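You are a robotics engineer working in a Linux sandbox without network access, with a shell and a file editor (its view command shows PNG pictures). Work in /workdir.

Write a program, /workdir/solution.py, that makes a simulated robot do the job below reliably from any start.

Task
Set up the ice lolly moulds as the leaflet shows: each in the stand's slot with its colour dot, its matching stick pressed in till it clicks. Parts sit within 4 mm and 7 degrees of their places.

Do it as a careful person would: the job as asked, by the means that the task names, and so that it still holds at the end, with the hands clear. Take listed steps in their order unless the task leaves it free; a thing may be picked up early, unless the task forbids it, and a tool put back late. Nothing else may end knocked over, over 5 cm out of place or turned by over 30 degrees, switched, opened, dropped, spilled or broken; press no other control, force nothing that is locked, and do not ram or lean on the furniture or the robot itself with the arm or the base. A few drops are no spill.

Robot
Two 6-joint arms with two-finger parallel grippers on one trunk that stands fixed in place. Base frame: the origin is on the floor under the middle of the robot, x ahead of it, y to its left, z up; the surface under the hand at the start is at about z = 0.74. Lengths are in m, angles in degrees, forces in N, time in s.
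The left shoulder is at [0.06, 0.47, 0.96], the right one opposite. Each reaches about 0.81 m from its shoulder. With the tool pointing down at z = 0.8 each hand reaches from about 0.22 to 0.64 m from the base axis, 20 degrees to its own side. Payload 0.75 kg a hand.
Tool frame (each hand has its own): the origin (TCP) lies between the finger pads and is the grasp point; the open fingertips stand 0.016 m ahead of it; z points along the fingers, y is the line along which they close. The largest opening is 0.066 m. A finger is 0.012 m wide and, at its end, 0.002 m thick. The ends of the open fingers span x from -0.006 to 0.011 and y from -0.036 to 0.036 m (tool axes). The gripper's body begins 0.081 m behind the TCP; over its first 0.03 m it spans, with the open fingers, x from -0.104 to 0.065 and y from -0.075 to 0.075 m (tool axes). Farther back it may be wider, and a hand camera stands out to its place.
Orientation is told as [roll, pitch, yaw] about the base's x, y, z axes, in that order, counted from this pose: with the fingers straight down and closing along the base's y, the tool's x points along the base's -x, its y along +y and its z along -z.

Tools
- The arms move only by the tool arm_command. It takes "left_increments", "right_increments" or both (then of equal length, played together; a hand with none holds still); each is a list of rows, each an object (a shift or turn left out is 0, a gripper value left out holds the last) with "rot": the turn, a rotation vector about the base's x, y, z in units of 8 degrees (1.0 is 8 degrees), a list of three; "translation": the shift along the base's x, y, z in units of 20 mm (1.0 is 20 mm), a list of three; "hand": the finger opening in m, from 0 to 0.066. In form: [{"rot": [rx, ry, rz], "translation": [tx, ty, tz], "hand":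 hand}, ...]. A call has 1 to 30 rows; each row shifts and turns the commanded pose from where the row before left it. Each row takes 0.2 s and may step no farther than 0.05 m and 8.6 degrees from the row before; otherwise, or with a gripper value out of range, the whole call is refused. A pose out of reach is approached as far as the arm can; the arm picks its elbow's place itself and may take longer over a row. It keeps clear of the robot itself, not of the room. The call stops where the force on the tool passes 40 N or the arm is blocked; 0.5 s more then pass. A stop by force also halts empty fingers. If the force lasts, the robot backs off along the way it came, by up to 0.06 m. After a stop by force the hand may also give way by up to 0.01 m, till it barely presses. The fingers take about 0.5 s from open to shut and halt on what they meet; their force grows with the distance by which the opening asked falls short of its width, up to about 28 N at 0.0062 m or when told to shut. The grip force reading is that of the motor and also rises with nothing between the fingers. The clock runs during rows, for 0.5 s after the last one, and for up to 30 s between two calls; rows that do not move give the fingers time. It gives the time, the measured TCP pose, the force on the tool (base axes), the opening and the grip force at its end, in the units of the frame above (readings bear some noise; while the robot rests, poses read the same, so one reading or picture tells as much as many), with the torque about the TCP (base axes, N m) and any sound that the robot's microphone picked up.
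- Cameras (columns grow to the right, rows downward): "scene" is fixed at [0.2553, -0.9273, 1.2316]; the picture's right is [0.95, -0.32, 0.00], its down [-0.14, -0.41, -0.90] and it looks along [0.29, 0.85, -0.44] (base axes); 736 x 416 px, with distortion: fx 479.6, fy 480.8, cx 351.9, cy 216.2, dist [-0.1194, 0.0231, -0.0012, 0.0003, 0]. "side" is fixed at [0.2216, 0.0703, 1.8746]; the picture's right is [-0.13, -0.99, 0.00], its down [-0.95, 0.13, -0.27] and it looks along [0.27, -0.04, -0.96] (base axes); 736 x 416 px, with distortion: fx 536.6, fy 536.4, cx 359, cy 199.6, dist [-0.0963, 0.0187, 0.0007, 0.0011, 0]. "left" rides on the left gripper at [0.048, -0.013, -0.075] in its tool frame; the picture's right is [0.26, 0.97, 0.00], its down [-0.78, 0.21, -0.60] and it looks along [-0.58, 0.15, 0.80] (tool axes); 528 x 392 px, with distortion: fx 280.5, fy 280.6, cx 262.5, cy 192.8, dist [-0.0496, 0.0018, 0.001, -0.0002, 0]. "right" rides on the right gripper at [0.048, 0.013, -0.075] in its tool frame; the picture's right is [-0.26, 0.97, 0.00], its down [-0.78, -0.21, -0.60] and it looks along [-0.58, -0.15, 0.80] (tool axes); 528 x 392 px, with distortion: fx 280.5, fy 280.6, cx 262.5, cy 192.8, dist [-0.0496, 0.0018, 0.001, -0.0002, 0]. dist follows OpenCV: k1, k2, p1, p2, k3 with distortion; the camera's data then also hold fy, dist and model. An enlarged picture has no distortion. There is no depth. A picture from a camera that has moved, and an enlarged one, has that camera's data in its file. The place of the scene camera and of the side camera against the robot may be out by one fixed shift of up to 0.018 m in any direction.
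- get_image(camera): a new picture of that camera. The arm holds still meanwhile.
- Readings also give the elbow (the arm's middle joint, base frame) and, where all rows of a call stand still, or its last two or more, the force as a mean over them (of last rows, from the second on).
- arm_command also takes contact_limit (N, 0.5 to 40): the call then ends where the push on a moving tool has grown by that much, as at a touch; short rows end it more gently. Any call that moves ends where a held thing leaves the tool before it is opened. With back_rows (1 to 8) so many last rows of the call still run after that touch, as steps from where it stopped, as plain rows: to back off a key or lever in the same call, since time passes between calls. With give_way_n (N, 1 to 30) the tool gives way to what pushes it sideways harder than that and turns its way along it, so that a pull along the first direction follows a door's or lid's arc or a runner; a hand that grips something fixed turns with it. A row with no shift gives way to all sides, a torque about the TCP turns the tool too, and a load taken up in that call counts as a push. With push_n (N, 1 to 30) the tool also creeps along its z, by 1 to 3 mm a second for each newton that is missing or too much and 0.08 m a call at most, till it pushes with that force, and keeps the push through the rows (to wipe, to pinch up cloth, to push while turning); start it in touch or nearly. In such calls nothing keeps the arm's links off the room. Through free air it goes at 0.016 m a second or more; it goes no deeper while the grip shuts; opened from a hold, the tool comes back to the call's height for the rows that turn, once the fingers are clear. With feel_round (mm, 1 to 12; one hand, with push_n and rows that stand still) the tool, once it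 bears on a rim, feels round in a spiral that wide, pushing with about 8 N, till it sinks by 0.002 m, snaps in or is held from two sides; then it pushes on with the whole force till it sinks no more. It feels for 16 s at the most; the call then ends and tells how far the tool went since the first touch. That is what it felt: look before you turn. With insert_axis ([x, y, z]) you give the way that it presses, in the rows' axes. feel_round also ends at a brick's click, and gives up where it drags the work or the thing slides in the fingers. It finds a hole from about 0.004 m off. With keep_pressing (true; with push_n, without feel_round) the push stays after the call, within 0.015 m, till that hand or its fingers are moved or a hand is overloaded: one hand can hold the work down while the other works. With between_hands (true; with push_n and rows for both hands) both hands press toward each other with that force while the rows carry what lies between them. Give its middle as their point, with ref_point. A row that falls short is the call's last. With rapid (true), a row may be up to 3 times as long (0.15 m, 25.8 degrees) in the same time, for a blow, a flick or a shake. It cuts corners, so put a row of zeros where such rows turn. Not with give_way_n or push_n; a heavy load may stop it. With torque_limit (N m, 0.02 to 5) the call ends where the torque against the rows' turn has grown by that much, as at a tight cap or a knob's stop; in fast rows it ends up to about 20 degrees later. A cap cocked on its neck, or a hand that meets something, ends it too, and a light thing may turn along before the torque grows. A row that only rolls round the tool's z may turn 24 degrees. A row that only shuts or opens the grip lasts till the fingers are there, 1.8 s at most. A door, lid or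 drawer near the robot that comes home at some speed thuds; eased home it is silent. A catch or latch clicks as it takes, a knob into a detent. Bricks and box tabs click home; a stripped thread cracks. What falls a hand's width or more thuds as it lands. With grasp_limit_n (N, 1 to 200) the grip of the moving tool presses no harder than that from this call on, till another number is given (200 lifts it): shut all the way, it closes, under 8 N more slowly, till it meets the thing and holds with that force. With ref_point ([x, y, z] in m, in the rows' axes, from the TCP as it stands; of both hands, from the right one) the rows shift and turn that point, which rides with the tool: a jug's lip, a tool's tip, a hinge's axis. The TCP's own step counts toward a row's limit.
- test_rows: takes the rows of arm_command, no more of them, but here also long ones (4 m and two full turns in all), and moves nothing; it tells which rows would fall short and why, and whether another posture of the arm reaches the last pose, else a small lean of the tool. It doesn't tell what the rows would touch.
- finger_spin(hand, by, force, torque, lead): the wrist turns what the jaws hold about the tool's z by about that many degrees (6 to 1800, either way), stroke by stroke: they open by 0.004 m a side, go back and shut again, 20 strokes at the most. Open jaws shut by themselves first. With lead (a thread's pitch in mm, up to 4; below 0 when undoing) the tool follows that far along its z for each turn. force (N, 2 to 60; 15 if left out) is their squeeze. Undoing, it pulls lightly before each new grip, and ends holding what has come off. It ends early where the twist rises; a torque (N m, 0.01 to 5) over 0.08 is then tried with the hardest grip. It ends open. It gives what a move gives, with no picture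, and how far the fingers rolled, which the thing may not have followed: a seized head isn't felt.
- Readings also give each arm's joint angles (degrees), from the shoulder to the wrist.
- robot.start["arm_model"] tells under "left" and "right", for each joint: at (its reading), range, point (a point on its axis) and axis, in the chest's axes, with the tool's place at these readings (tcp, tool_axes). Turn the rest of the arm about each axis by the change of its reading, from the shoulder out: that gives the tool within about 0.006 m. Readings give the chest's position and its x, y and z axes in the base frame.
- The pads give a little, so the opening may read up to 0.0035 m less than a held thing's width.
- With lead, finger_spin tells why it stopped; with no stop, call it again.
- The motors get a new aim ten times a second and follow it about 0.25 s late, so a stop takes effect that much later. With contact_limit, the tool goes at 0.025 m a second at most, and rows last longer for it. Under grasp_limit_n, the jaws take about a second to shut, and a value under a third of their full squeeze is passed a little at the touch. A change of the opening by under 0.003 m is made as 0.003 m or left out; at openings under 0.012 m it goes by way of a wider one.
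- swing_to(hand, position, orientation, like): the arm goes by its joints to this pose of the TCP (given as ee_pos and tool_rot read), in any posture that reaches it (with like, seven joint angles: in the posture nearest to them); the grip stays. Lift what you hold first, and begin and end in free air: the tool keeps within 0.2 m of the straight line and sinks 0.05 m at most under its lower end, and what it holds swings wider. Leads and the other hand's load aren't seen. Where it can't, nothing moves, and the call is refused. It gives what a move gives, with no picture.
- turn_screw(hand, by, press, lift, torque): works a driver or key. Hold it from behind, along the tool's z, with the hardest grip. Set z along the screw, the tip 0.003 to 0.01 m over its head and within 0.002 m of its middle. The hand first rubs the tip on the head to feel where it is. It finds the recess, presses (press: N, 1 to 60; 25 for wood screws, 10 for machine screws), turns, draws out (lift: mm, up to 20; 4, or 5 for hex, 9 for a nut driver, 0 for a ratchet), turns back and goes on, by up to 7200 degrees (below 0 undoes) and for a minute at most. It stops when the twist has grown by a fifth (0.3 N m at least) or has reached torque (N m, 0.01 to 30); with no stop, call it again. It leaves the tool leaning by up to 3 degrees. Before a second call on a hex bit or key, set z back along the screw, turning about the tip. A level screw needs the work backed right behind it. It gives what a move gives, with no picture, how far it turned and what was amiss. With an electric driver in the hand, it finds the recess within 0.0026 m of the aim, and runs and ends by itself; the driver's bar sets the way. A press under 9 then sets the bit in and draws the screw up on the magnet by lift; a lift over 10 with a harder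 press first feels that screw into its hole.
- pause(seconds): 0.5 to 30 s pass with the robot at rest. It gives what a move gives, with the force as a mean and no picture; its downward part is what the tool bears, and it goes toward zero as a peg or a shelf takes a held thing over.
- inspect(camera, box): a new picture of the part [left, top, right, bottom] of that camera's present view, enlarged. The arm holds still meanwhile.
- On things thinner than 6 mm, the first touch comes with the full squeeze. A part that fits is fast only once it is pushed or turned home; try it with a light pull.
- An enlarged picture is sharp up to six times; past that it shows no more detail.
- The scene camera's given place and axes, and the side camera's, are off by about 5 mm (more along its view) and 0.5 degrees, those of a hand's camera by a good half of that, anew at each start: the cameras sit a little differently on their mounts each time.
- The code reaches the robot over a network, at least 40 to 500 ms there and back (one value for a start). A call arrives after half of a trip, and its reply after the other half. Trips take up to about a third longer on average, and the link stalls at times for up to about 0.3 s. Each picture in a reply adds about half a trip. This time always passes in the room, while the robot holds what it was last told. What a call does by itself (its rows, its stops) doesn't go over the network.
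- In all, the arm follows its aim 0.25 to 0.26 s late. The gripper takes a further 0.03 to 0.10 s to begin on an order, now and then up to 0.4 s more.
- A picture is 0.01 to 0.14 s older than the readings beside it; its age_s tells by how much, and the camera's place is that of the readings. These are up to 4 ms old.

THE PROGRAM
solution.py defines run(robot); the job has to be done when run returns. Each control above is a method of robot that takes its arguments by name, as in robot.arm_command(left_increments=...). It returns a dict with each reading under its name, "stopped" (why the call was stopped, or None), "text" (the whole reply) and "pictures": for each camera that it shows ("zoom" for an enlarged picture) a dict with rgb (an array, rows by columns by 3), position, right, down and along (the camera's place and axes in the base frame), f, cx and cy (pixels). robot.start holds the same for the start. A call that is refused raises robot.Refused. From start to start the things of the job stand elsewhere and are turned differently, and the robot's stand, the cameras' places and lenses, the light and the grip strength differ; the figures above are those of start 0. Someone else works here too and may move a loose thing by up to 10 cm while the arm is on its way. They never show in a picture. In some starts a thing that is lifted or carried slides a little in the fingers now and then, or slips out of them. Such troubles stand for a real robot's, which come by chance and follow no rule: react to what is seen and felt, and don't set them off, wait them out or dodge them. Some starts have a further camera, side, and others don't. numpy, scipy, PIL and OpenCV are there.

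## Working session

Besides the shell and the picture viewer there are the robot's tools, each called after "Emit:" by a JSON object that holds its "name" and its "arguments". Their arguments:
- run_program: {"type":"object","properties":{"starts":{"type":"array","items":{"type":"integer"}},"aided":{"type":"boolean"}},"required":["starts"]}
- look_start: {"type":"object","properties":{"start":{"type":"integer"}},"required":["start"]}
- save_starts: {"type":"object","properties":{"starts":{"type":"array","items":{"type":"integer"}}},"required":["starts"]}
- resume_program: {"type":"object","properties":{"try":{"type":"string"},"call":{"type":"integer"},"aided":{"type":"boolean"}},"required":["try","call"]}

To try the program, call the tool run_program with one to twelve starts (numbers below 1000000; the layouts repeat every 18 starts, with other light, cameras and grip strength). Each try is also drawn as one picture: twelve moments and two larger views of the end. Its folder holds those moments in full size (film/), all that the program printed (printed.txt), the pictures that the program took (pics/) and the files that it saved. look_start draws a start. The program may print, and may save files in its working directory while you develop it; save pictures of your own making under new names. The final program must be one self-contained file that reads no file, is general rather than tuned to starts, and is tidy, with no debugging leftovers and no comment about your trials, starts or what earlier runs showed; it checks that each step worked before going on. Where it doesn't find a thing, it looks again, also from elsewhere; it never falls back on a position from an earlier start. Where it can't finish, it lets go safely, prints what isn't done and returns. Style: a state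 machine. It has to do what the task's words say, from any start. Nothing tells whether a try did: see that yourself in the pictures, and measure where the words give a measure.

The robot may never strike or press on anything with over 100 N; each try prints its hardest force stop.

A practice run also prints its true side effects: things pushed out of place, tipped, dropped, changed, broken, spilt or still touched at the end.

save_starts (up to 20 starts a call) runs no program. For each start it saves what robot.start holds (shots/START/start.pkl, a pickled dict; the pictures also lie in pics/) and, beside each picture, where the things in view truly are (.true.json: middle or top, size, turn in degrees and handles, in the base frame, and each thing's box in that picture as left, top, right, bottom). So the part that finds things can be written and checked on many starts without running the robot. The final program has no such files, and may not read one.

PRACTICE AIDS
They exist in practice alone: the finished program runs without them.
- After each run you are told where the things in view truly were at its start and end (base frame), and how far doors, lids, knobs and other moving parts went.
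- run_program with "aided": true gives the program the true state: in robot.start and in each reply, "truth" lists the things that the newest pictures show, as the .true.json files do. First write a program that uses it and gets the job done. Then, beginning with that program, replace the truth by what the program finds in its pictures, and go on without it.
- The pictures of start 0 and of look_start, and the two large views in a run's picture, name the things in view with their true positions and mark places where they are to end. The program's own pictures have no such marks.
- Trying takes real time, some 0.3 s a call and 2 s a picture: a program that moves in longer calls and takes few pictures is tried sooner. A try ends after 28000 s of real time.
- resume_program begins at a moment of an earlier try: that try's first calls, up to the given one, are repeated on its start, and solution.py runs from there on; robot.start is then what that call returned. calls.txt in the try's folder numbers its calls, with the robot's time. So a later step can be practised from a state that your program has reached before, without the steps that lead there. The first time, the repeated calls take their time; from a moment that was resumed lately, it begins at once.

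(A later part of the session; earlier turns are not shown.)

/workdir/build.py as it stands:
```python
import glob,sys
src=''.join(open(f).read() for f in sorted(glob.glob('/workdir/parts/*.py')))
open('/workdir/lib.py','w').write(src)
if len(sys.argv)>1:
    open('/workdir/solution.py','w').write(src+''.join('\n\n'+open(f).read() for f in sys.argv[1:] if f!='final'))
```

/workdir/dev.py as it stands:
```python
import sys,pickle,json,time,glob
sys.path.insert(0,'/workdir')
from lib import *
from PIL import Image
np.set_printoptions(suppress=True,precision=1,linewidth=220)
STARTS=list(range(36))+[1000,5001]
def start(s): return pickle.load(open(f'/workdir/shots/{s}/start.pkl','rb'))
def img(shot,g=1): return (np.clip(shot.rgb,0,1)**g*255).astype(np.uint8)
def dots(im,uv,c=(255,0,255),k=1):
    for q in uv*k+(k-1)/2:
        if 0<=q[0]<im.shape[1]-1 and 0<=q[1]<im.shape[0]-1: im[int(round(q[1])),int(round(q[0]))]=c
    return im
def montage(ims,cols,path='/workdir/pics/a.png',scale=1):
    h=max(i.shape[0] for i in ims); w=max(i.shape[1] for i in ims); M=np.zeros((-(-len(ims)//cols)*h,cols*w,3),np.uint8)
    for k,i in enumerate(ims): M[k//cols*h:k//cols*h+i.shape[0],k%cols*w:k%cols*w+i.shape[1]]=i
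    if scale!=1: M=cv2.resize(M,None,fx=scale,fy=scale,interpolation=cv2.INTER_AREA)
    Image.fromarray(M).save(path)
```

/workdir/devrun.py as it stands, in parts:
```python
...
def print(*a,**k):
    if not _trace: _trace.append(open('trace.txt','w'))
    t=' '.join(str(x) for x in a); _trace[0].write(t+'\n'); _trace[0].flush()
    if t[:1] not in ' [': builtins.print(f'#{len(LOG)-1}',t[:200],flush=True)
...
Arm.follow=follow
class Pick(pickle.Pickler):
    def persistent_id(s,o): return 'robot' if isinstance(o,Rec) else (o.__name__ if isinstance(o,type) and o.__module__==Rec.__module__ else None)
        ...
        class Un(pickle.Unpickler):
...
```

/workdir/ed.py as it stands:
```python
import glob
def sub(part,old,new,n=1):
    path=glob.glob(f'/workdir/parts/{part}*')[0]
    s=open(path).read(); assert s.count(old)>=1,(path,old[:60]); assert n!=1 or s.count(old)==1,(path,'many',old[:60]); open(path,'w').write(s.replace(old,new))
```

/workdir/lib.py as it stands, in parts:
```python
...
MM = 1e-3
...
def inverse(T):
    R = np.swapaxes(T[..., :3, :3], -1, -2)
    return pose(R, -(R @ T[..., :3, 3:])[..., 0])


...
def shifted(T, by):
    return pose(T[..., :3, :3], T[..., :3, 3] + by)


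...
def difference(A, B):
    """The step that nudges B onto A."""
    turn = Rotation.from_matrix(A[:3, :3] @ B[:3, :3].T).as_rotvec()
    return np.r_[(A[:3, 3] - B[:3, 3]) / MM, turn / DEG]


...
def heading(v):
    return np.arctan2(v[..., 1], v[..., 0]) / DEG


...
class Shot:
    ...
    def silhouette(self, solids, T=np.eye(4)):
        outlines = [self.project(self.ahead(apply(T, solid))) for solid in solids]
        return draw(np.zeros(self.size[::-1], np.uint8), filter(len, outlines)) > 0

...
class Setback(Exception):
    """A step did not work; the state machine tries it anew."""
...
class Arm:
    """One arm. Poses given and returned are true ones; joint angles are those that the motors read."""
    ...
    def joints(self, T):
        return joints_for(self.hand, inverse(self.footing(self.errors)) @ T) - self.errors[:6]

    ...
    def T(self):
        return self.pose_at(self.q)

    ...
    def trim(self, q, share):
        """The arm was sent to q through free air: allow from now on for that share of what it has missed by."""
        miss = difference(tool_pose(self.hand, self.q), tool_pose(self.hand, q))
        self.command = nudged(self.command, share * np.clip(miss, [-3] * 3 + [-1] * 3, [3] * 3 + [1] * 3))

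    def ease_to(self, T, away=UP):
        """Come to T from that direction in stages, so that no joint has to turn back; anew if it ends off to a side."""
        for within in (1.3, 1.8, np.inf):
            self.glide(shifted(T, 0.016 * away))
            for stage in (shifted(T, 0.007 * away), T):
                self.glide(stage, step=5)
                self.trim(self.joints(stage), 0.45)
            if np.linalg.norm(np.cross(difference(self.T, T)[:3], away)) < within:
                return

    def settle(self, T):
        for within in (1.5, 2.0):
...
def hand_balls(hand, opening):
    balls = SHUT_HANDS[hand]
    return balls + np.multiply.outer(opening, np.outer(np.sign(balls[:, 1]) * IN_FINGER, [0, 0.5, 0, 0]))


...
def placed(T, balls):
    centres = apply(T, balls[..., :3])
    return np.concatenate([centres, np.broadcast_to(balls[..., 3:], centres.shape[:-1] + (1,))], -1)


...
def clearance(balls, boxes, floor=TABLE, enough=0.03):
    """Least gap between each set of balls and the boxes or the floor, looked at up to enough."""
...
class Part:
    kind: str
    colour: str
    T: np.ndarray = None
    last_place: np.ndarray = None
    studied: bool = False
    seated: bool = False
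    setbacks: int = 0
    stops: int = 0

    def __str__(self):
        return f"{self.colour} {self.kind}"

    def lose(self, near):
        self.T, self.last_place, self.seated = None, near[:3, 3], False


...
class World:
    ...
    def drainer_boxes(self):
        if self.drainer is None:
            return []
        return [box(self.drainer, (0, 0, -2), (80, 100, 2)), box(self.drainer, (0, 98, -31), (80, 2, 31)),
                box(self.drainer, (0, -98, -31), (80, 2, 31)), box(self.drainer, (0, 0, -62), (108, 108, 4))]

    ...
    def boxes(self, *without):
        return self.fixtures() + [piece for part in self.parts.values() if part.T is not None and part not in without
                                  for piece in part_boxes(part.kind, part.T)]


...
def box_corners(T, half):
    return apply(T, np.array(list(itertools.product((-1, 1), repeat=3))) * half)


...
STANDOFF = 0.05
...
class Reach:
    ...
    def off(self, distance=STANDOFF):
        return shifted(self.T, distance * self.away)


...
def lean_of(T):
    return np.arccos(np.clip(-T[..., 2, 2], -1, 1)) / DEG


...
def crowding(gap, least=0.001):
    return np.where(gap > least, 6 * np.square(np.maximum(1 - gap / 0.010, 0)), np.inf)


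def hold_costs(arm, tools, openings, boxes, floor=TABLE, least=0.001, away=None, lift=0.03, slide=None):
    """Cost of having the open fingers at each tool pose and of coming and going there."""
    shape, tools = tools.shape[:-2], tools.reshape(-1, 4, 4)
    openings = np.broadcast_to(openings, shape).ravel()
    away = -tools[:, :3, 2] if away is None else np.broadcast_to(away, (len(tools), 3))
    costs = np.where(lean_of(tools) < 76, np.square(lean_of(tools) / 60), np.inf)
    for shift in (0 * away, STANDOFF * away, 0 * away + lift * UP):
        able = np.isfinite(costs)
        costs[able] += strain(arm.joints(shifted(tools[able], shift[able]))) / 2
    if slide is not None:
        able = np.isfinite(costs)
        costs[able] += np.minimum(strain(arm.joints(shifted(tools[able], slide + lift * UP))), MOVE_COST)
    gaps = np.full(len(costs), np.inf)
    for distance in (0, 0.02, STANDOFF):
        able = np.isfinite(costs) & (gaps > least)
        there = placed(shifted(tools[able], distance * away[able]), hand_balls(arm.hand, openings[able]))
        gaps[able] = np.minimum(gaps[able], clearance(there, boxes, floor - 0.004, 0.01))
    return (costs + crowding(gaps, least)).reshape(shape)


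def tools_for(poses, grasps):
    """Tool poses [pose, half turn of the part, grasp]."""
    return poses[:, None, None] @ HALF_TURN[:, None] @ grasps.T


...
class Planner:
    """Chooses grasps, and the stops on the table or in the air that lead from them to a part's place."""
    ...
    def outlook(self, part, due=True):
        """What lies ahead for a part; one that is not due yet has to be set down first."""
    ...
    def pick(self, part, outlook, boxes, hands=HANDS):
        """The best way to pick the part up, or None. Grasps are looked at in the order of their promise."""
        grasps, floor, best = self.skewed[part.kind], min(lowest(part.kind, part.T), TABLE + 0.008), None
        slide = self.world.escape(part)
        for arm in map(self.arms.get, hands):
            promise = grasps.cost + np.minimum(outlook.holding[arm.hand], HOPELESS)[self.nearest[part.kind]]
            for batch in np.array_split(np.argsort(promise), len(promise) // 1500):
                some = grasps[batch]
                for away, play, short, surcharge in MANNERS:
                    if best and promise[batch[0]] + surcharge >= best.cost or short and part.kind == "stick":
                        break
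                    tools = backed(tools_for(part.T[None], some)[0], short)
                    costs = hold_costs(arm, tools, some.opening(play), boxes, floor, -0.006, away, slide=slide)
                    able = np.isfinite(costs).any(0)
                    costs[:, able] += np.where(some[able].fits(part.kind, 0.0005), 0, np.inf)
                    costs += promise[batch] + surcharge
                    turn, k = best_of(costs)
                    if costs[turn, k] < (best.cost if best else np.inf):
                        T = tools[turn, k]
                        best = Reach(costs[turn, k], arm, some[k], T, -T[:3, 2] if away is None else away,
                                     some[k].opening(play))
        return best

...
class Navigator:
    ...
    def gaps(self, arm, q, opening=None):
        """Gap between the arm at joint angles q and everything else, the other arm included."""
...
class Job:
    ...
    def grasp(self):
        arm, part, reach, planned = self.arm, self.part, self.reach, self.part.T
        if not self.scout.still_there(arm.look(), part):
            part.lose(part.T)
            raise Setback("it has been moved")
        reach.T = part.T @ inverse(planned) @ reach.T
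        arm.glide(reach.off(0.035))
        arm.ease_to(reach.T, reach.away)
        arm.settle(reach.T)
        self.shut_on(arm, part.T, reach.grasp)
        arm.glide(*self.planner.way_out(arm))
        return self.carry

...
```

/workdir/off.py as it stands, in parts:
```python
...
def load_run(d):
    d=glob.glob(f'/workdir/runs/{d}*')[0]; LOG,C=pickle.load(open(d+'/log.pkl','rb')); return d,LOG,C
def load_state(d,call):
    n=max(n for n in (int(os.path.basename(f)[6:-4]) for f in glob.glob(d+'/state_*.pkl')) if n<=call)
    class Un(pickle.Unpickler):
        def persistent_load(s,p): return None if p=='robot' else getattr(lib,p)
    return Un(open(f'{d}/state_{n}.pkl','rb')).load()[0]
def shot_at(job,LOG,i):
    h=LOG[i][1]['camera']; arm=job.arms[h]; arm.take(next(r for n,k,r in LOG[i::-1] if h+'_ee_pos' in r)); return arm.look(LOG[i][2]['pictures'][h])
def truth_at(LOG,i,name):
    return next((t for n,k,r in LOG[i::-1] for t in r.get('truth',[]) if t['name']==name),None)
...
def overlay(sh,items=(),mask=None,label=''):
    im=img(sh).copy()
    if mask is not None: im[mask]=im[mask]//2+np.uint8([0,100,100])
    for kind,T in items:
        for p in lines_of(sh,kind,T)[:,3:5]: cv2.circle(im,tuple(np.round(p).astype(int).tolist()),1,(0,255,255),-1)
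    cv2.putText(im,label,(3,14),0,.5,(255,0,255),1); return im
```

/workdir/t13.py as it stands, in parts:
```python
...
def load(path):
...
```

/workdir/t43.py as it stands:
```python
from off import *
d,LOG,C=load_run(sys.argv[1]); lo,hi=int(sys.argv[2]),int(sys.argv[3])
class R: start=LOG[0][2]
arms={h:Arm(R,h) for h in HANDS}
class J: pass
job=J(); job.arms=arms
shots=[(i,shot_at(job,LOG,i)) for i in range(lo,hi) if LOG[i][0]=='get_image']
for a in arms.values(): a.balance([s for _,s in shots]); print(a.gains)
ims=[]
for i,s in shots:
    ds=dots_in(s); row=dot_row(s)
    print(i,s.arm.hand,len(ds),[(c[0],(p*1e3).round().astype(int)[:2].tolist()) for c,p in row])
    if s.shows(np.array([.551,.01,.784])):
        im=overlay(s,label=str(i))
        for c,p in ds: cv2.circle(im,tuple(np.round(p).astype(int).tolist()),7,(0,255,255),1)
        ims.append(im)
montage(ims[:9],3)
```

```bash
cd /workdir && sed -i 's/if s.shows(np.array(\[.551,.01,.784\])):/if str(i) in sys.argv[4:]:/' t43.py && python t43.py 028_start14 1 44 17 19 21 38 40 42 | tail -14 | cut -c1-200
```

```text
15 left 16 [('g', [462, 234]), ('r', [459, 181]), ('b', [456, 128]), ('y', [453, 75]), ('p', [450, 23]), ('o', [446, -26])]
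17 left 13 [('g', [470, 229]), ('r', [466, 175]), ('b', [463, 121]), ('y', [460, 68]), ('p', [457, 14]), ('o', [453, -39])]
19 left 12 []
21 left 43 [('o', [1072, 323]), ('p', [1067, 271]), ('y', [1064, 221])]
23 left 27 []
26 right 0 []
28 right 0 []
30 right 0 []
32 right 1 []
34 right 26 [('r', [435, 198]), ('b', [433, 145]), ('y', [431, 91]), ('p', [430, 38]), ('o', [428, -14])]
36 right 5 []
38 right 9 [('y', [436, 72]), ('p', [433, 21]), ('o', [431, -30])]
40 right 11 []
43 left 0 []
```

View /workdir/pics/a.png

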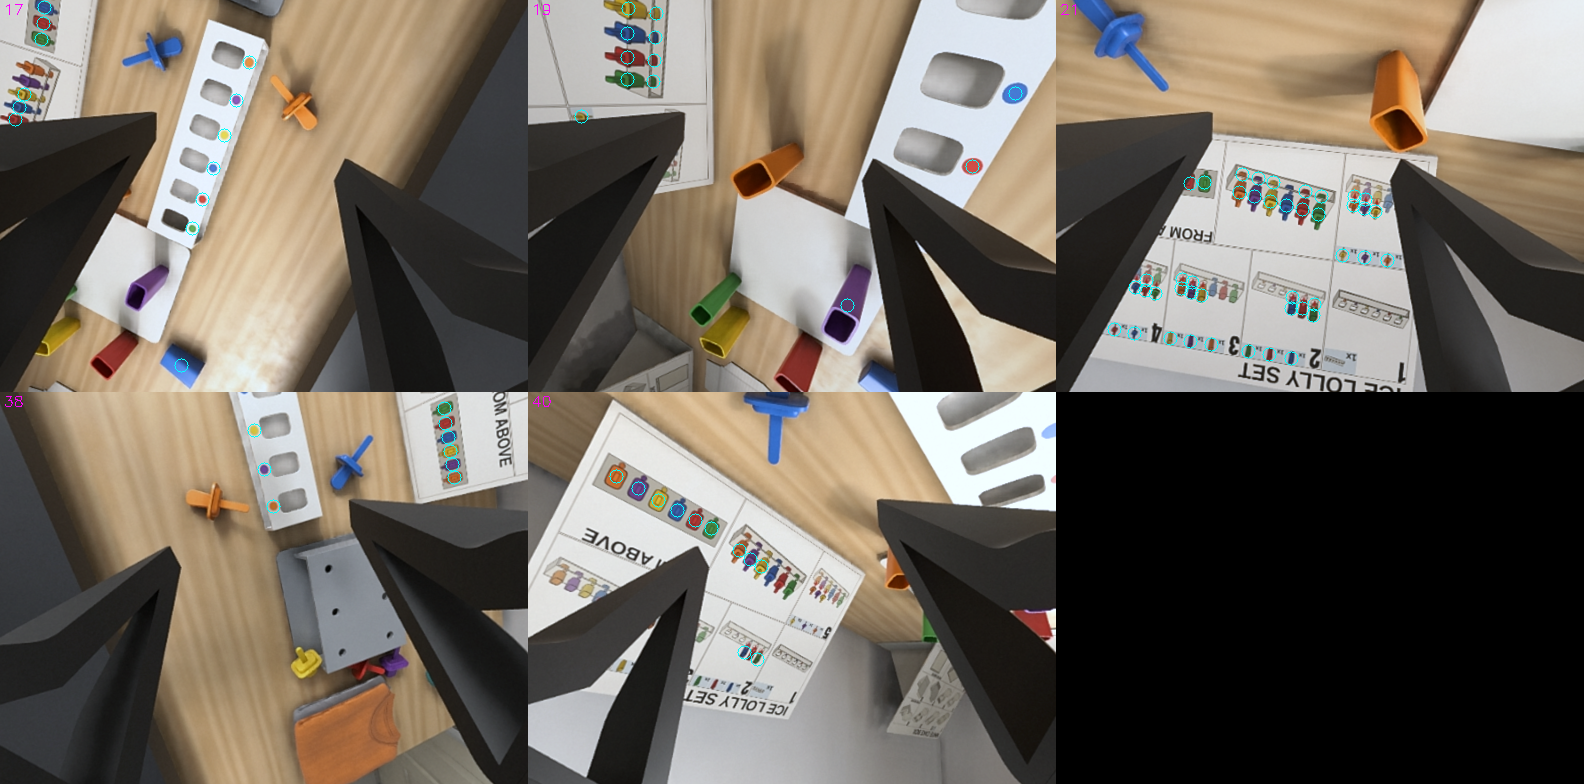

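```bash
cd /workdir && python - <<'E'
from ed import sub
sub('40','''if pitch[1] > 0 or abs(np.linalg.norm(pitch) - 0.052) > 0.009:''','''if pitch[1] > 0 or abs(np.linalg.norm(pitch) - 0.052) > 0.009 or places[a, 0] > 0.78:''')
E
python build.py; grep -n -A22 "approach orange stick" runs/028_start17/trace.txt | cut -c1-230 | head -60; grep errands runs/028_start17/trace.txt; cat t36.py
```

```text
308:[449 716s] approach orange stick right blade c19.1 g4.2 w7 l166 wl66 gap-2 [599, -199, 767] 108 -80 true [602, -193, 768] 109 102
309-     recognised #452 ok s0.91 n152 L161 fits2 [-1.5 -0.8  1.7 -1.3 -0.4 -0.5] [0.37]
310-[453 728s] grasp orange stick right blade c19.0 g1.6 w11 l110 wl7 gap-5 [597, -199, 768] 109 -80 true [602, -193, 768] 109 102
311-     still_there #454 ok s0.91 n90 L122 fits1 [ 1.1  1.1  1.3 -1.3  0.6  0.1] 
312-orange stick, grasp: the fingers have not got it
313-[467 748s] recover
314-[468 749s] choose after orange stick [598, -198, 770] 110 -82 true [618, -187, 768] 109 105
315:[468 752s] approach orange stick right blade c17.9 g4.8 w8 l166 wl65 gap-1 [598, -198, 770] 110 -82 true [618, -187, 768] 109 105
316-     recognised #470 NO s-0.13 n20 L135 fits1  []
317-orange stick, approach: it does not lie as expected
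318-[470 759s] recover
319-[474 762s] choose after orange stick None true [583, -222, 768] 109 101
320-[474 762s] search
321-     study orange stick [ 579. -228.  766.] True [579, -228, 768] 109 -80 true [583, -222, 768] 109 101 # 511
322-[511 811s] choose after orange stick [579, -228, 768] 109 -80 true [583, -222, 768] 109 101
323:[511 813s] approach orange stick right blade c10.8 g1.6 w11 l140 wl31 gap4 [579, -228, 768] 109 -80 true [583, -222, 768] 109 101
324-     recognised #514 ok s0.92 n229 L313 fits2 [0.4 0.3 1.  0.3 0.5 0. ] [-0.62]
325-[515 823s] grasp orange stick right blade c10.2 g1.0 w11 l130 wl21 gap2 [580, -228, 769] 109 -81 true [583, -222, 768] 109 101
326-     still_there #516 ok s0.95 n124 L158 fits1 [-0.6 -0.9  0.2 -0.9 -1.1  0.5] 
327-[522 831s] carry right o10.0 l130 F[5.7, 0.8, -3.9] [605, -230, 827] 110 -78 true [609, -224, 825] 109 103
328-     seen_in_hand #523 ok s0.92 n173 L169 fits1 [-0.6 -0.5  1.8 -0.7  0.2 -1. ] 
329-[523 831s] hand_over right o10.0 l130 F[5.7, 0.8, -3.9] [606, -229, 826] 110 -74 true [609, -224, 825] 109 103
330-     seen_in_hand #525 ok s0.94 n200 L168 fits1 [0.2 0.2 0.2 0.4 1.  0.4] 
331-     seen_in_hand #527 ok s0.94 n118 L205 fits1 [ 3.8  0.7  2.5 -0.6  1.7  1.6] 
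332-     seen_in_hand #529 ok s0.96 n133 L190 fits1 [-0.  -0.3 -0.4  1.6  0.3 -1.1] 
333-[539 856s] carry left o8.8 l30 F[-1.8, 0.6, 1.3] [313, 4, 873] 62 94 true [314, 6, 873] 63 -85
334-     seen_in_hand #540 ok s0.94 n117 L117 fits1 [ 0.3 -0.3  0.   0.5 -0.3  0.8] 
335-[540 857s] aim left o8.8 l30 F[-1.8, 0.6, 1.3] [312, 3, 874] 63 93 true [314, 6, 873] 63 -85
336-     stand_seen #544 ok s0.00 n71 L0 fits1 [-0.4 -0.7  0.4  0.   0.   0. ] 
337-     seen_in_hand #544 ok s0.97 n124 L117 fits1 [-0.2  0.1  0.2  0.4 -0.2 -0.5] 
338-     seen_in_slot #544 ok s1.00 n252 L414 fits1 [-0.6 -0.7  0.2  0.   0.   0.2] 
339-[545 870s] insert left o8.8 l30 F[-9.4, 14.3, -1.4] [485, -30, 876] 0 -97 true [487, -26, 875] 1 84
340-     seen_in_hand #546 ok s0.98 n115 L115 fits1 [ 0.1  0.1 -0.   0.2  0.7 -0.4] 
341-        547 insert true rel [-1.  -1.  58.5] tilt 1/0 est rel [-0.8 -0.6 59.2] F[-6.1, 9.6, -2.0]
342-        548 ease_to true rel [-1.   0.  26.5] tilt 0/0 est rel [-0.2  0.6 27.4] F[0.4, -1.0, 2.7]
343-        549 ease_to true rel [-1.   1.  18.5] tilt 0/0 est rel [-0.2  0.9 19. ] F[2.2, -4.6, 3.1]
344-        550 ease_to true rel [-1.   0.   8.5] tilt 0/0 est rel [-0.2  0.6  9.1] F[-0.6, 2.2, 2.4]
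345-        551 insert true rel [ 0.  -1.   1.5] tilt 1/1 est rel [ 0.3 -0.7  2.8] F[-0.2, 0.8, 3.7]
   errands ['purple stick'] stand [501, 101, 784] 0 -97 drainer [506, -200, 802] 0 0
from off import *
# crops round a truth-named thing:  run "blue lolly stick" ids...
d,LOG,C=load_run(sys.argv[1]); name=sys.argv[2]; ids=list(map(int,sys.argv[3:])); job=load_state(d,max(ids[0],60)); ims=[]
for i in ids:
    s=shot_at(job,LOG,i); t=truth_at(LOG,i,name); x,y=np.clip(s.project(np.array(t['centre'])).astype(int)-[130,100],0,[528-260,392-200])
    im=cv2.resize(img(s,.7)[y:y+200,x:x+260],None,fx=1.5,fy=1.5); cv2.putText(im,str(i),(3,14),0,.5,(255,0,255),1); ims.append(im)
montage(ims,4)
```

```bash
cd /workdir && python - <<'E'
from off import *
d,LOG,C=load_run('028_start17')
for i in range(452,475):
    n,k,r=LOG[i]
    if 'right_ee_pos' in r:
        t=truth_at(LOG,i,'grey drainer'); s=truth_at(LOG,i,'orange lolly stick')
        rows=k.get('right_increments',[])
        print(i,n,len(rows),[x['hand'] for x in rows if 'hand' in x],(np.array(r['right_ee_pos'])*1e3).round(),r['right_tool_rot'],r['right_contact_force'],r['right_opening'],t['centre'],t['yaw'],s['centre'])
    else: print(i,n)
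job=load_state(d,449)
ims=[]
for i in (452,454,470):
    s=shot_at(job,LOG,i); ims.append(overlay(s,[],s.silhouette([box_corners(*b) for b in job.world.drainer_boxes()[:3]]),str(i)))
montage(ims,3)
E
```

```text
452 get_image
453 arm_command 26 [0.024547902737188265] [ 606. -234.  850.] [9.6, 3.4, -81.9] [2.2, 1.3, -1.7] 0.024 [0.51, -0.195, 0.771] -89.0 [0.602, -0.193, 0.768]
454 get_image
455 arm_command 5 [] [ 606. -232.  827.] [7.3, 1.7, -82.0] [-13.6, -6.4, 0.7] 0.024 [0.51, -0.195, 0.771] -89.0 [0.602, -0.193, 0.768]
456 arm_command 4 [] [ 610. -231.  821.] [8.2, 2.1, -81.6] [-9.7, -3.7, 12.0] 0.0246 [0.514, -0.194, 0.771] -88.0 [0.607, -0.19, 0.768]
457 arm_command 6 [] [ 612. -230.  821.] [8.7, 2.3, -81.7] [-16.4, -6.6, 19.3] 0.0248 [0.516, -0.193, 0.771] -88.0 [0.609, -0.189, 0.768]
458 arm_command 8 [] [ 617. -228.  821.] [9.5, 2.5, -81.8] [-9.4, -4.0, 20.9] 0.0248 [0.521, -0.192, 0.771] -88.0 [0.614, -0.187, 0.768]
459 arm_command 4 [] [ 612. -230.  822.] [8.7, 2.3, -81.8] [11.5, 5.5, 6.7] 0.0232 [0.517, -0.193, 0.771] -88.0 [0.61, -0.189, 0.768]
460 arm_command 7 [] [ 612. -230.  821.] [8.9, 2.3, -82.0] [-6.6, -2.2, 19.1] 0.024 [0.517, -0.193, 0.771] -88.0 [0.61, -0.189, 0.768]
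461 arm_command 8 [] [ 615. -229.  821.] [9.0, 2.6, -81.7] [-17.9, -7.3, 20.5] 0.0248 [0.519, -0.192, 0.771] -88.0 [0.613, -0.188, 0.768]
462 arm_command 4 [] [ 612. -231.  821.] [8.0, 2.2, -82.3] [13.0, 6.1, 15.7] 0.0228 [0.517, -0.194, 0.771] -88.0 [0.61, -0.19, 0.768]
463 arm_command 6 [] [ 611. -232.  820.] [7.9, 2.0, -82.0] [4.0, 1.9, 26.6] 0.0246 [0.515, -0.194, 0.771] -88.0 [0.609, -0.19, 0.768]
464 arm_command 8 [] [ 612. -231.  820.] [8.1, 2.0, -81.8] [-18.1, -8.0, 25.3] 0.025 [0.516, -0.194, 0.771] -88.0 [0.61, -0.19, 0.768]
465 arm_command 5 [] [ 612. -231.  820.] [8.1, 2.1, -82.0] [0.1, -0.4, 32.8] 0.0252 [0.516, -0.194, 0.771] -88.0 [0.611, -0.19, 0.768]
466 arm_command 5 [] [ 612. -231.  820.] [8.0, 2.2, -81.9] [-18.2, -8.9, 26.3] 0.0248 [0.516, -0.194, 0.771] -88.0 [0.611, -0.19, 0.768]
467 arm_command 2 [0.0] [ 612. -230.  819.] [8.1, 2.2, -81.8] [-5.5, -1.5, 27.6] 0.0 [0.529, -0.192, 0.771] -87.0 [0.617, -0.187, 0.768]
468 pause 0 [] [ 612. -230.  819.] [8.1, 2.1, -81.7] [-3.9, -1.7, 27.7] 0.0 [0.529, -0.192, 0.771] -87.0 [0.618, -0.187, 0.768]
469 arm_command 25 [0.066] [ 586. -288.  848.] [54.1, -11.9, 21.7] [2.8, 0.3, 2.3] 0.066 [0.488, -0.219, 0.771] -94.0 [0.583, -0.222, 0.768]
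470 get_image
471 pause 0 [] [ 586. -288.  848.] [54.1, -11.8, 21.7] [2.5, -0.2, 2.2] 0.066 [0.488, -0.219, 0.771] -94.0 [0.583, -0.222, 0.768]
472 arm_command 2 [] [ 578. -292.  827.] [52.5, -10.9, 20.8] [13.0, 0.3, -3.7] 0.066 [0.488, -0.219, 0.771] -94.0 [0.583, -0.222, 0.768]
473 arm_command 2 [0.066] [ 578. -292.  827.] [52.4, -10.9, 20.8] [12.6, -0.2, -3.7] 0.066 [0.488, -0.219, 0.771] -94.0 [0.583, -0.222, 0.768]
474 arm_command 8 [] [ 582. -334.  848.] [50.0, -11.3, 20.5] [-11.4, 0.6, 1.3] 0.066 [0.488, -0.219, 0.771] -94.0 [0.583, -0.222, 0.768]
```

View /workdir/pics/a.png

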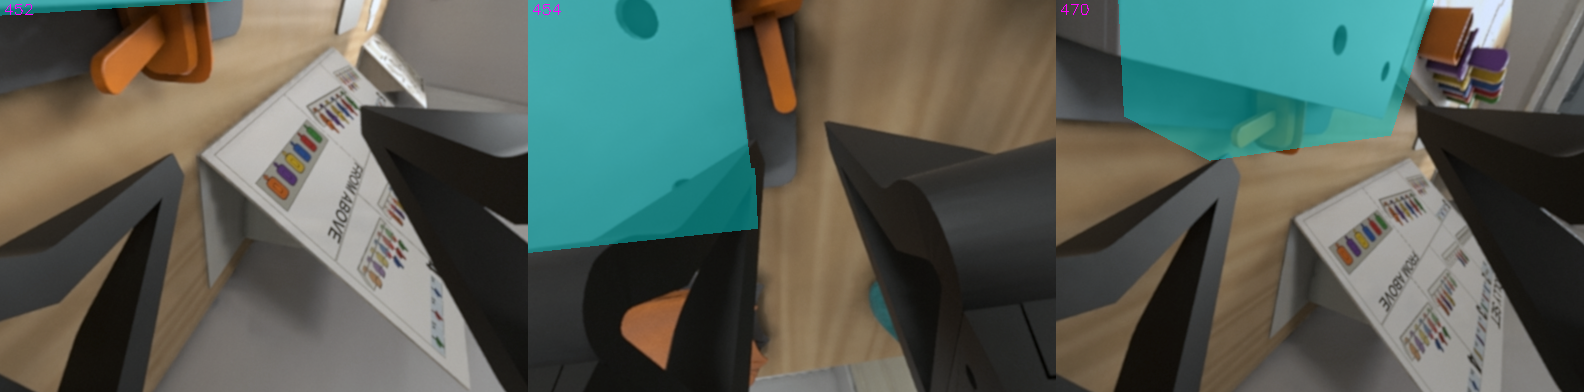

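```bash
cd /workdir && python - <<'E'
from ed import sub
sub('50','''        for within in (1.3, 1.8, np.inf):
            self.glide(shifted(T, 0.016 * away))
            for stage in (shifted(T, 0.007 * away), T):
                self.glide(stage, step=5)
                self.trim(self.joints(stage), 0.45)
''','''        for within in (1.3, 1.8, np.inf):
            for distance, step, share in ((0.016, 10, 0), (0.007, 5, 0.45), (0, 5, 0.45)):
                stage = shifted(T, distance * away)
                self.glide(stage, step=step)
                if difference(self.T, stage)[:3] @ away > 9:
                    self.glide(shifted(self.T, 0.025 * away))
                    raise Setback("something is in the way")
                self.trim(self.joints(stage), share)
''')
sub('70','''        gaps[able] = np.minimum(gaps[able], clearance(there, boxes, floor - 0.004, 0.01))
    return (costs + crowding(gaps, least)).reshape(shape)
''','''        gaps[able] = np.minimum(gaps[able], clearance(there, boxes, floor - 0.004, 0.01))
    costs += crowding(gaps, least)
    tight = np.isfinite(costs) & (gaps < 0.005)
    way = shifted(tools[tight], np.arange(0.012, STANDOFF, 0.004)[:, None, None] * away[tight])
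    tips = clearance(placed(way, hand_balls(arm.hand, openings[tight])[:, :6]), boxes, 0, 0.005).min(0)
    costs[tight] += crowding(2 * tips, -0.002)
    return costs.reshape(shape)
''')
sub('70','''                    costs += promise[batch] + surcharge
''','''                    costs += promise[batch] + surcharge
                    for tried in part.tried:
                        costs += 6 * (np.linalg.norm((tools - tried)[..., :3, 2:] / [0.3, 0.015], axis=(-2, -1)) < 1)
''')
sub('60','''    stops: int = 0
''','''    stops: int = 0
    tried: list = field(default_factory=list)
''')
sub('90','''        reach.T = part.T @ inverse(planned) @ reach.T
''','''        reach.T = part.T @ inverse(planned) @ reach.T
        part.tried.append(reach.T)
''')
s=open('/workdir/devrun.py').read()
s=s.replace("class Pick(pickle.Pickler):","""_glide=Arm.glide
def glide(self,*poses,**k):
    _glide(self,*poses,**k); e=difference(self.T,poses[-1])
    if np.linalg.norm(e[:3])>5: print('        missed',len(LOG)-1,traceback.extract_stack()[-2].name,e)
Arm.glide=glide
class Pick(pickle.Pickler):""")
open('/workdir/devrun.py','w').write(s)
s=open('/workdir/off.py').read()
s=s.replace("    return Un(open(f'{d}/state_{n}.pkl','rb')).load()[0]","    job=Un(open(f'{d}/state_{n}.pkl','rb')).load()[0]\n    for p in job.world.parts.values(): p.__dict__.setdefault('tried',[])\n    return job")
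open('/workdir/off.py','w').write(s)
E
python build.py; cat > t45.py <<'E'
from off import *
d,LOG,C=load_run(sys.argv[1]); job=load_state(d,int(sys.argv[2])); w=job.world; p=w.parts[sys.argv[3],sys.argv[4]]; P=Planner(w,job.arms); o=P.outlook(p)
for dx in (0,-2,-4):
  p.tried=[]; T0=p.T; p.T=shifted(T0,[dx*MM,0,0])
  for k in range(3):
    t=time.time(); r=P.pick(p,o,w.boxes(p))
    print(dx,r and f"{r.arm.hand} {r.grasp.feature} c{r.cost:.1f} g{r.grasp.cost:.1f} l{lean_of(r.grasp.T):.0f} wl{lean_of(r.T):.0f} az{heading(r.T[:3,2]):.0f} w{r.grasp.width/MM:.0f} o{r.opening/MM:.0f} gap{clearance(placed(r.T,hand_balls(r.arm.hand,r.opening)),w.boxes(p),0)/MM:.0f} {r.away} {r.arm.joints(r.T)} t{time.time()-t:.1f}")
    if not r: break
    p.tried.append(r.T)
  p.T=T0
E
python t45.py 028_start17 449 stick orange
```

```text
0 right blade c19.1 g4.2 l166 wl66 az88 w7 o21 gap-2 [-0.  -0.9  0.4] [  4.7  64.6  59.3  74.1  69.3 -44.8] t2.8
0 right blade c21.2 g9.4 l149 wl41 az94 w12 o26 gap-1 [ 0.  -0.7  0.8] [ 10.   60.5  52.6  46.3  66.5 -37.5] t2.9
0 right blade c22.0 g1.6 l110 wl7 az30 w11 o19 gap-5 [-0.1 -0.1  1. ] [ 22.5  56.1  51.4   2.6  63.3 103.5] t3.1
-2 right blade c20.6 g4.2 l166 wl66 az88 w7 o21 gap-3 [-0.  -0.9  0.4] [  4.7  64.1  60.3  74.2  69.2 -45.3] t3.0
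-2 right blade c22.3 g1.6 l110 wl7 az30 w11 o25 gap-6 [0. 0. 1.] [ 23.3  55.9  51.8   2.5  63.1 -75.6] t3.1
-2 right blade c23.6 g9.4 l149 wl41 az94 w12 o20 gap-1 [ 0.  -0.7  0.8] [ 10.   60.   53.7  46.5  66.1 -37.9] t3.2
-4 right blade c23.7 g4.2 l166 wl66 az88 w7 o21 gap-5 [-0.  -0.9  0.4] [  4.7  63.7  61.1  74.4  69.  -45.8] t3.0
-4 right blade c24.3 g1.6 l110 wl7 az30 w11 o25 gap-6 [0. 0. 1.] [ 23.4  55.4  52.8   2.4  62.6 -75.5] t3.3
-4 right blade c26.4 g9.4 l149 wl41 az94 w12 o20 gap-3 [ 0.  -0.7  0.8] [ 10.   59.5  54.7  46.6  65.7 -38.3] t3.2
```

```bash
cd /workdir && grep -n -B6 -A12 "left the tool" runs/028_start16/trace.txt | cut -c1-210 | head -40; grep -n -B4 -A12 "not lie as" runs/028_start15/trace.txt | cut -c1-210 | head -30;  grep -n -B14 -A12 "not go down" runs/027_start8/trace.txt | cut -c1-210
```

```text
203-     seen_in_slot #333 ok s0.88 n45 L197 fits1 [ 0.2 -1.5 -0.5  1.2  0.9  0.7] 
204-[333 516s] choose after green stick [489, 91, 816] 2 -89 true [485, 87, 817] 0 -88
205-[333 518s] approach red stick right blade c3.5 g1.0 w11 l115 wl7 gap8 [686, -453, 761] 108 -168 true [680, -459, 760] 109 12
206-     recognised #336 ok s0.96 n266 L305 fits2 [-0.6 -0.2  0.9  0.   1.1 -0.5] [-0.79]
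207-[337 524s] grasp red stick right blade c3.3 g0.6 w11 l115 wl9 gap7 [685, -453, 762] 109 -169 true [680, -459, 760] 109 12
208-     still_there #338 ok s0.97 n207 L248 fits1 [-0.2 -0.2  0.5 -0.5  0.   0. ] 
209:     ! 348 None stopped in row 5 (right hand): the held thing left the tool; the commanded pose is now the measured one
210:red stick, grasp: stopped in row 5 (right hand): the held thing left the tool; the commanded pose is now the measured one
211-[348 533s] recover right o0.0 l114 F[0.1, 0.5, -0.1] [688, -453, 819] 108 170 true [657, -464, 760] 109 -7
212-[349 534s] choose after red stick None true [657, -464, 760] 109 -7
213-[349 534s] search
214-     study red stick [ 663. -458.  761.] True [663, -457, 762] 109 173 true [657, -464, 760] 109 -7 # 386
215-[386 585s] choose after red stick [663, -457, 762] 109 173 true [657, -464, 760] 109 -7
216-[386 586s] approach red stick right blade c6.5 g4.2 w12 l110 wl11 gap7 [663, -457, 762] 109 173 true [657, -464, 760] 109 -7
217-     recognised #388 ok s0.94 n240 L317 fits2 [-0.8 -0.2  0.2 -0.2  0.5  0.1] [-0.69]
218-[389 593s] grasp red stick right blade c6.7 g4.2 w12 l110 wl11 gap7 [662, -457, 762] 109 174 true [657, -464, 760] 109 -7
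219-     still_there #390 ok s0.96 n189 L255 fits1 [ 0.4 -0.1 -0.  -0.4  0.2 -0.1] 
220-[401 609s] carry right o9.4 l108 F[-2.1, 0.4, -4.8] [676, -476, 823] 99 148 true [672, -482, 822] 97 35
221-     seen_in_hand #402 ok s0.94 n93 L92 fits1 [-0.4  0.9 -2.4  4.6 -1.2 -1. ] 
222-[402 609s] hand_over right o9.4 l107 F[-2.1, 0.4, -4.8] [676, -476, 826] 98 167 true [672, -482, 822] 97 35
284-     seen_in_slot #405 ok s0.88 n130 L202 fits1 [-0.1 -0.4  0.3 -0.6 -0.3  0. ] 
285-[405 715s] choose after yellow stick [482, 78, 816] 1 -92 true [477, 80, 817] 0 87
286-[405 717s] approach purple stick right handle c4.5 g1.0 w22 l30 wl25 gap6 [522, -349, 774] 55 -87 true [523, -351, 770] 55 -177
287-     recognised #408 NO s0.36 n78 L172 fits1  []
288:purple stick, approach: it does not lie as expected
289-[408 722s] recover
290-[409 724s] choose after purple stick None true [523, -351, 770] 55 -177
291-[409 724s] search
292-     study purple stick [ 530. -353.  766.] True [526, -352, 771] 55 2 true [523, -351, 770] 55 -177 # 445
293-[445 777s] choose after purple stick [526, -352, 771] 55 2 true [523, -351, 770] 55 -177
294-[445 779s] approach purple stick right handle c7.1 g1.6 w12 l45 wl10 gap4 [526, -352, 771] 55 2 true [523, -351, 770] 55 -177
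295-     recognised #448 ok s0.95 n115 L164 fits2 [ 2.  -0.5 -0.1  0.4 -0.6  0.3] [0.17]
296-[449 791s] grasp purple stick right handle c7.5 g1.6 w12 l45 wl10 gap3 [528, -353, 771] 55 3 true [523, -351, 770] 55 -177
297-     still_there #450 ok s0.96 n104 L145 fits1 [ 0.4 -0.2 -0.1 -0.3 -0.1 -0.2] 
298-[457 801s] carry right o8.9 l45 F[-0.8, -1.0, -5.2] [525, -353, 828] 59 -3 true [521, -350, 827] 59 178
299-     seen_in_hand #458 ok s0.97 n103 L104 fits1 [ 0.3  0.4  0.2 -1.6  1.1  0.8] 
300-[458 801s] aim right o8.9 l44 F[-0.8, -1.0, -5.2] [526, -352, 828] 57 -3 true [521, -350, 828] 59 178
144-     stand_seen #236 ok s0.00 n45 L0 fits1 [-0.6 -0.2  0.6 -0.1  0.   0. ] 
145-     seen_in_hand #236 ok s0.97 n305 L296 fits1 [ 0.1 -0.1 -0.1  0.1 -0.   0. ] 
146-[237 411s] insert left o45.2 l30 F[-10.0, 10.5, -0.3] [483, -38, 836] 0 91 true [483, -34, 837] 0 -88
147-     seen_in_hand #238 ok s0.96 n266 L293 fits1 [ 0.2  0.1 -0.2  0.   0.1  0. ] 
148-        239 insert true rel [ 1.5 -0.1 56. ] tilt 0/0 est rel [ 1.  -0.1 54.8] F[10.4, -9.4, -1.1]
149-        240 ease_to true rel [ 2.5 -0.1 62. ] tilt 0/0 est rel [ 2.  -0.1 61.9] F[-4.3, 3.8, -0.9]
150-        241 ease_to true rel [ 0.5 -1.1 49. ] tilt 0/0 est rel [ 0.1 -0.9 48.4] F[2.5, -2.0, 2.9]
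151-        242 ease_to true rel [-0.5  0.9 46. ] tilt 0/0 est rel [-0.5  1.3 45.5] F[-1.8, 1.3, -3.9]
152-        243 ease_to true rel [ 0.5  1.9 56. ] tilt 0/0 est rel [ 0.3  2.3 55.1] F[-1.3, 0.4, -1.6]
153-        244 ease_to true rel [-0.5 -0.1 48. ] tilt 2/0 est rel [-0.7  1.1 44. ] F[-8.7, 9.4, 0.7]
154-        245 ease_to true rel [ 0.5 -2.1 46. ] tilt 3/0 est rel [ 0.8 -1.3 41.4] F[-0.5, 1.0, -3.9]
155-        246 insert true rel [ 0.5 -3.1 37. ] tilt 2/0 est rel [ 0.6 -2.3 32.2] F[7.3, -6.1, 9.8]
156-[246 421s] lower left o44.9 l30 F[7.3, -6.1, 9.8] [484, -40, 815] 1 92 true [484, -36, 821] 2 -87
157-        247 lower true rel [ 0.5 -6.1 38. ] tilt 4/0 est rel [ 1.8 -8.9 22.7] F[-0.5, -0.2, 12.2]
158:orange mould, lower: it does not go down
159-[247 423s] recover left o44.1 l30 F[-0.5, -0.2, 12.2] [486, -46, 806] 3 92 true [484, -39, 822] 4 -87
160-[250 428s] carry left o44.1 l30 F[-0.9, 1.1, -5.0] [486, -46, 871] 4 92 true [485, -39, 887] 3 -87
161-     seen_in_hand #251 ok s0.19 n86 L261 fits23 [ -6.1  -0.1 -14.1   0.2   8.6  -1.5] 
162-[251 430s] set_down left o44.1 l39 F[-0.9, 1.1, -5.0] [486, -44, 886] 5 -87 true [485, -39, 887] 3 -87
163-     seen_in_hand #253 ok s0.86 n207 L182 fits1 [-0.2 -0.1  0.2  1.4 -0.1  1.1] 
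164-[256 437s] choose after orange mould [371, -69, 778] 0 -90 true [374, -67, 777] 0 -92
165-[256 439s] approach orange mould right top c0.2 g0.0 w46 l10 wl10 gap30 [371, -69, 778] 0 -90 true [374, -67, 777] 0 -92
166-     recognised #259 ok s1.00 n299 L369 fits2 [ 4.2 -2.8 -0.7  0.2 -0.8 -3.1] [-0.02]
167-[260 445s] grasp orange mould right top c0.2 g0.0 w46 l10 wl10 gap30 [375, -71, 778] 1 -93 true [374, -67, 777] 0 -92
168-     still_there #261 ok s1.00 n297 L368 fits1 [ 0.1  0.1 -0.  -0.   0.1 -0. ] 
169-[269 452s] carry right o44.9 l10 F[0.8, 0.6, -5.1] [373, -73, 835] 1 -93 true [373, -69, 835] 0 -92
170-     seen_in_hand #270 ok s0.92 n373 L361 fits1 [-0.8  0.  -0.3 -0.  -0.   0.1] 
```

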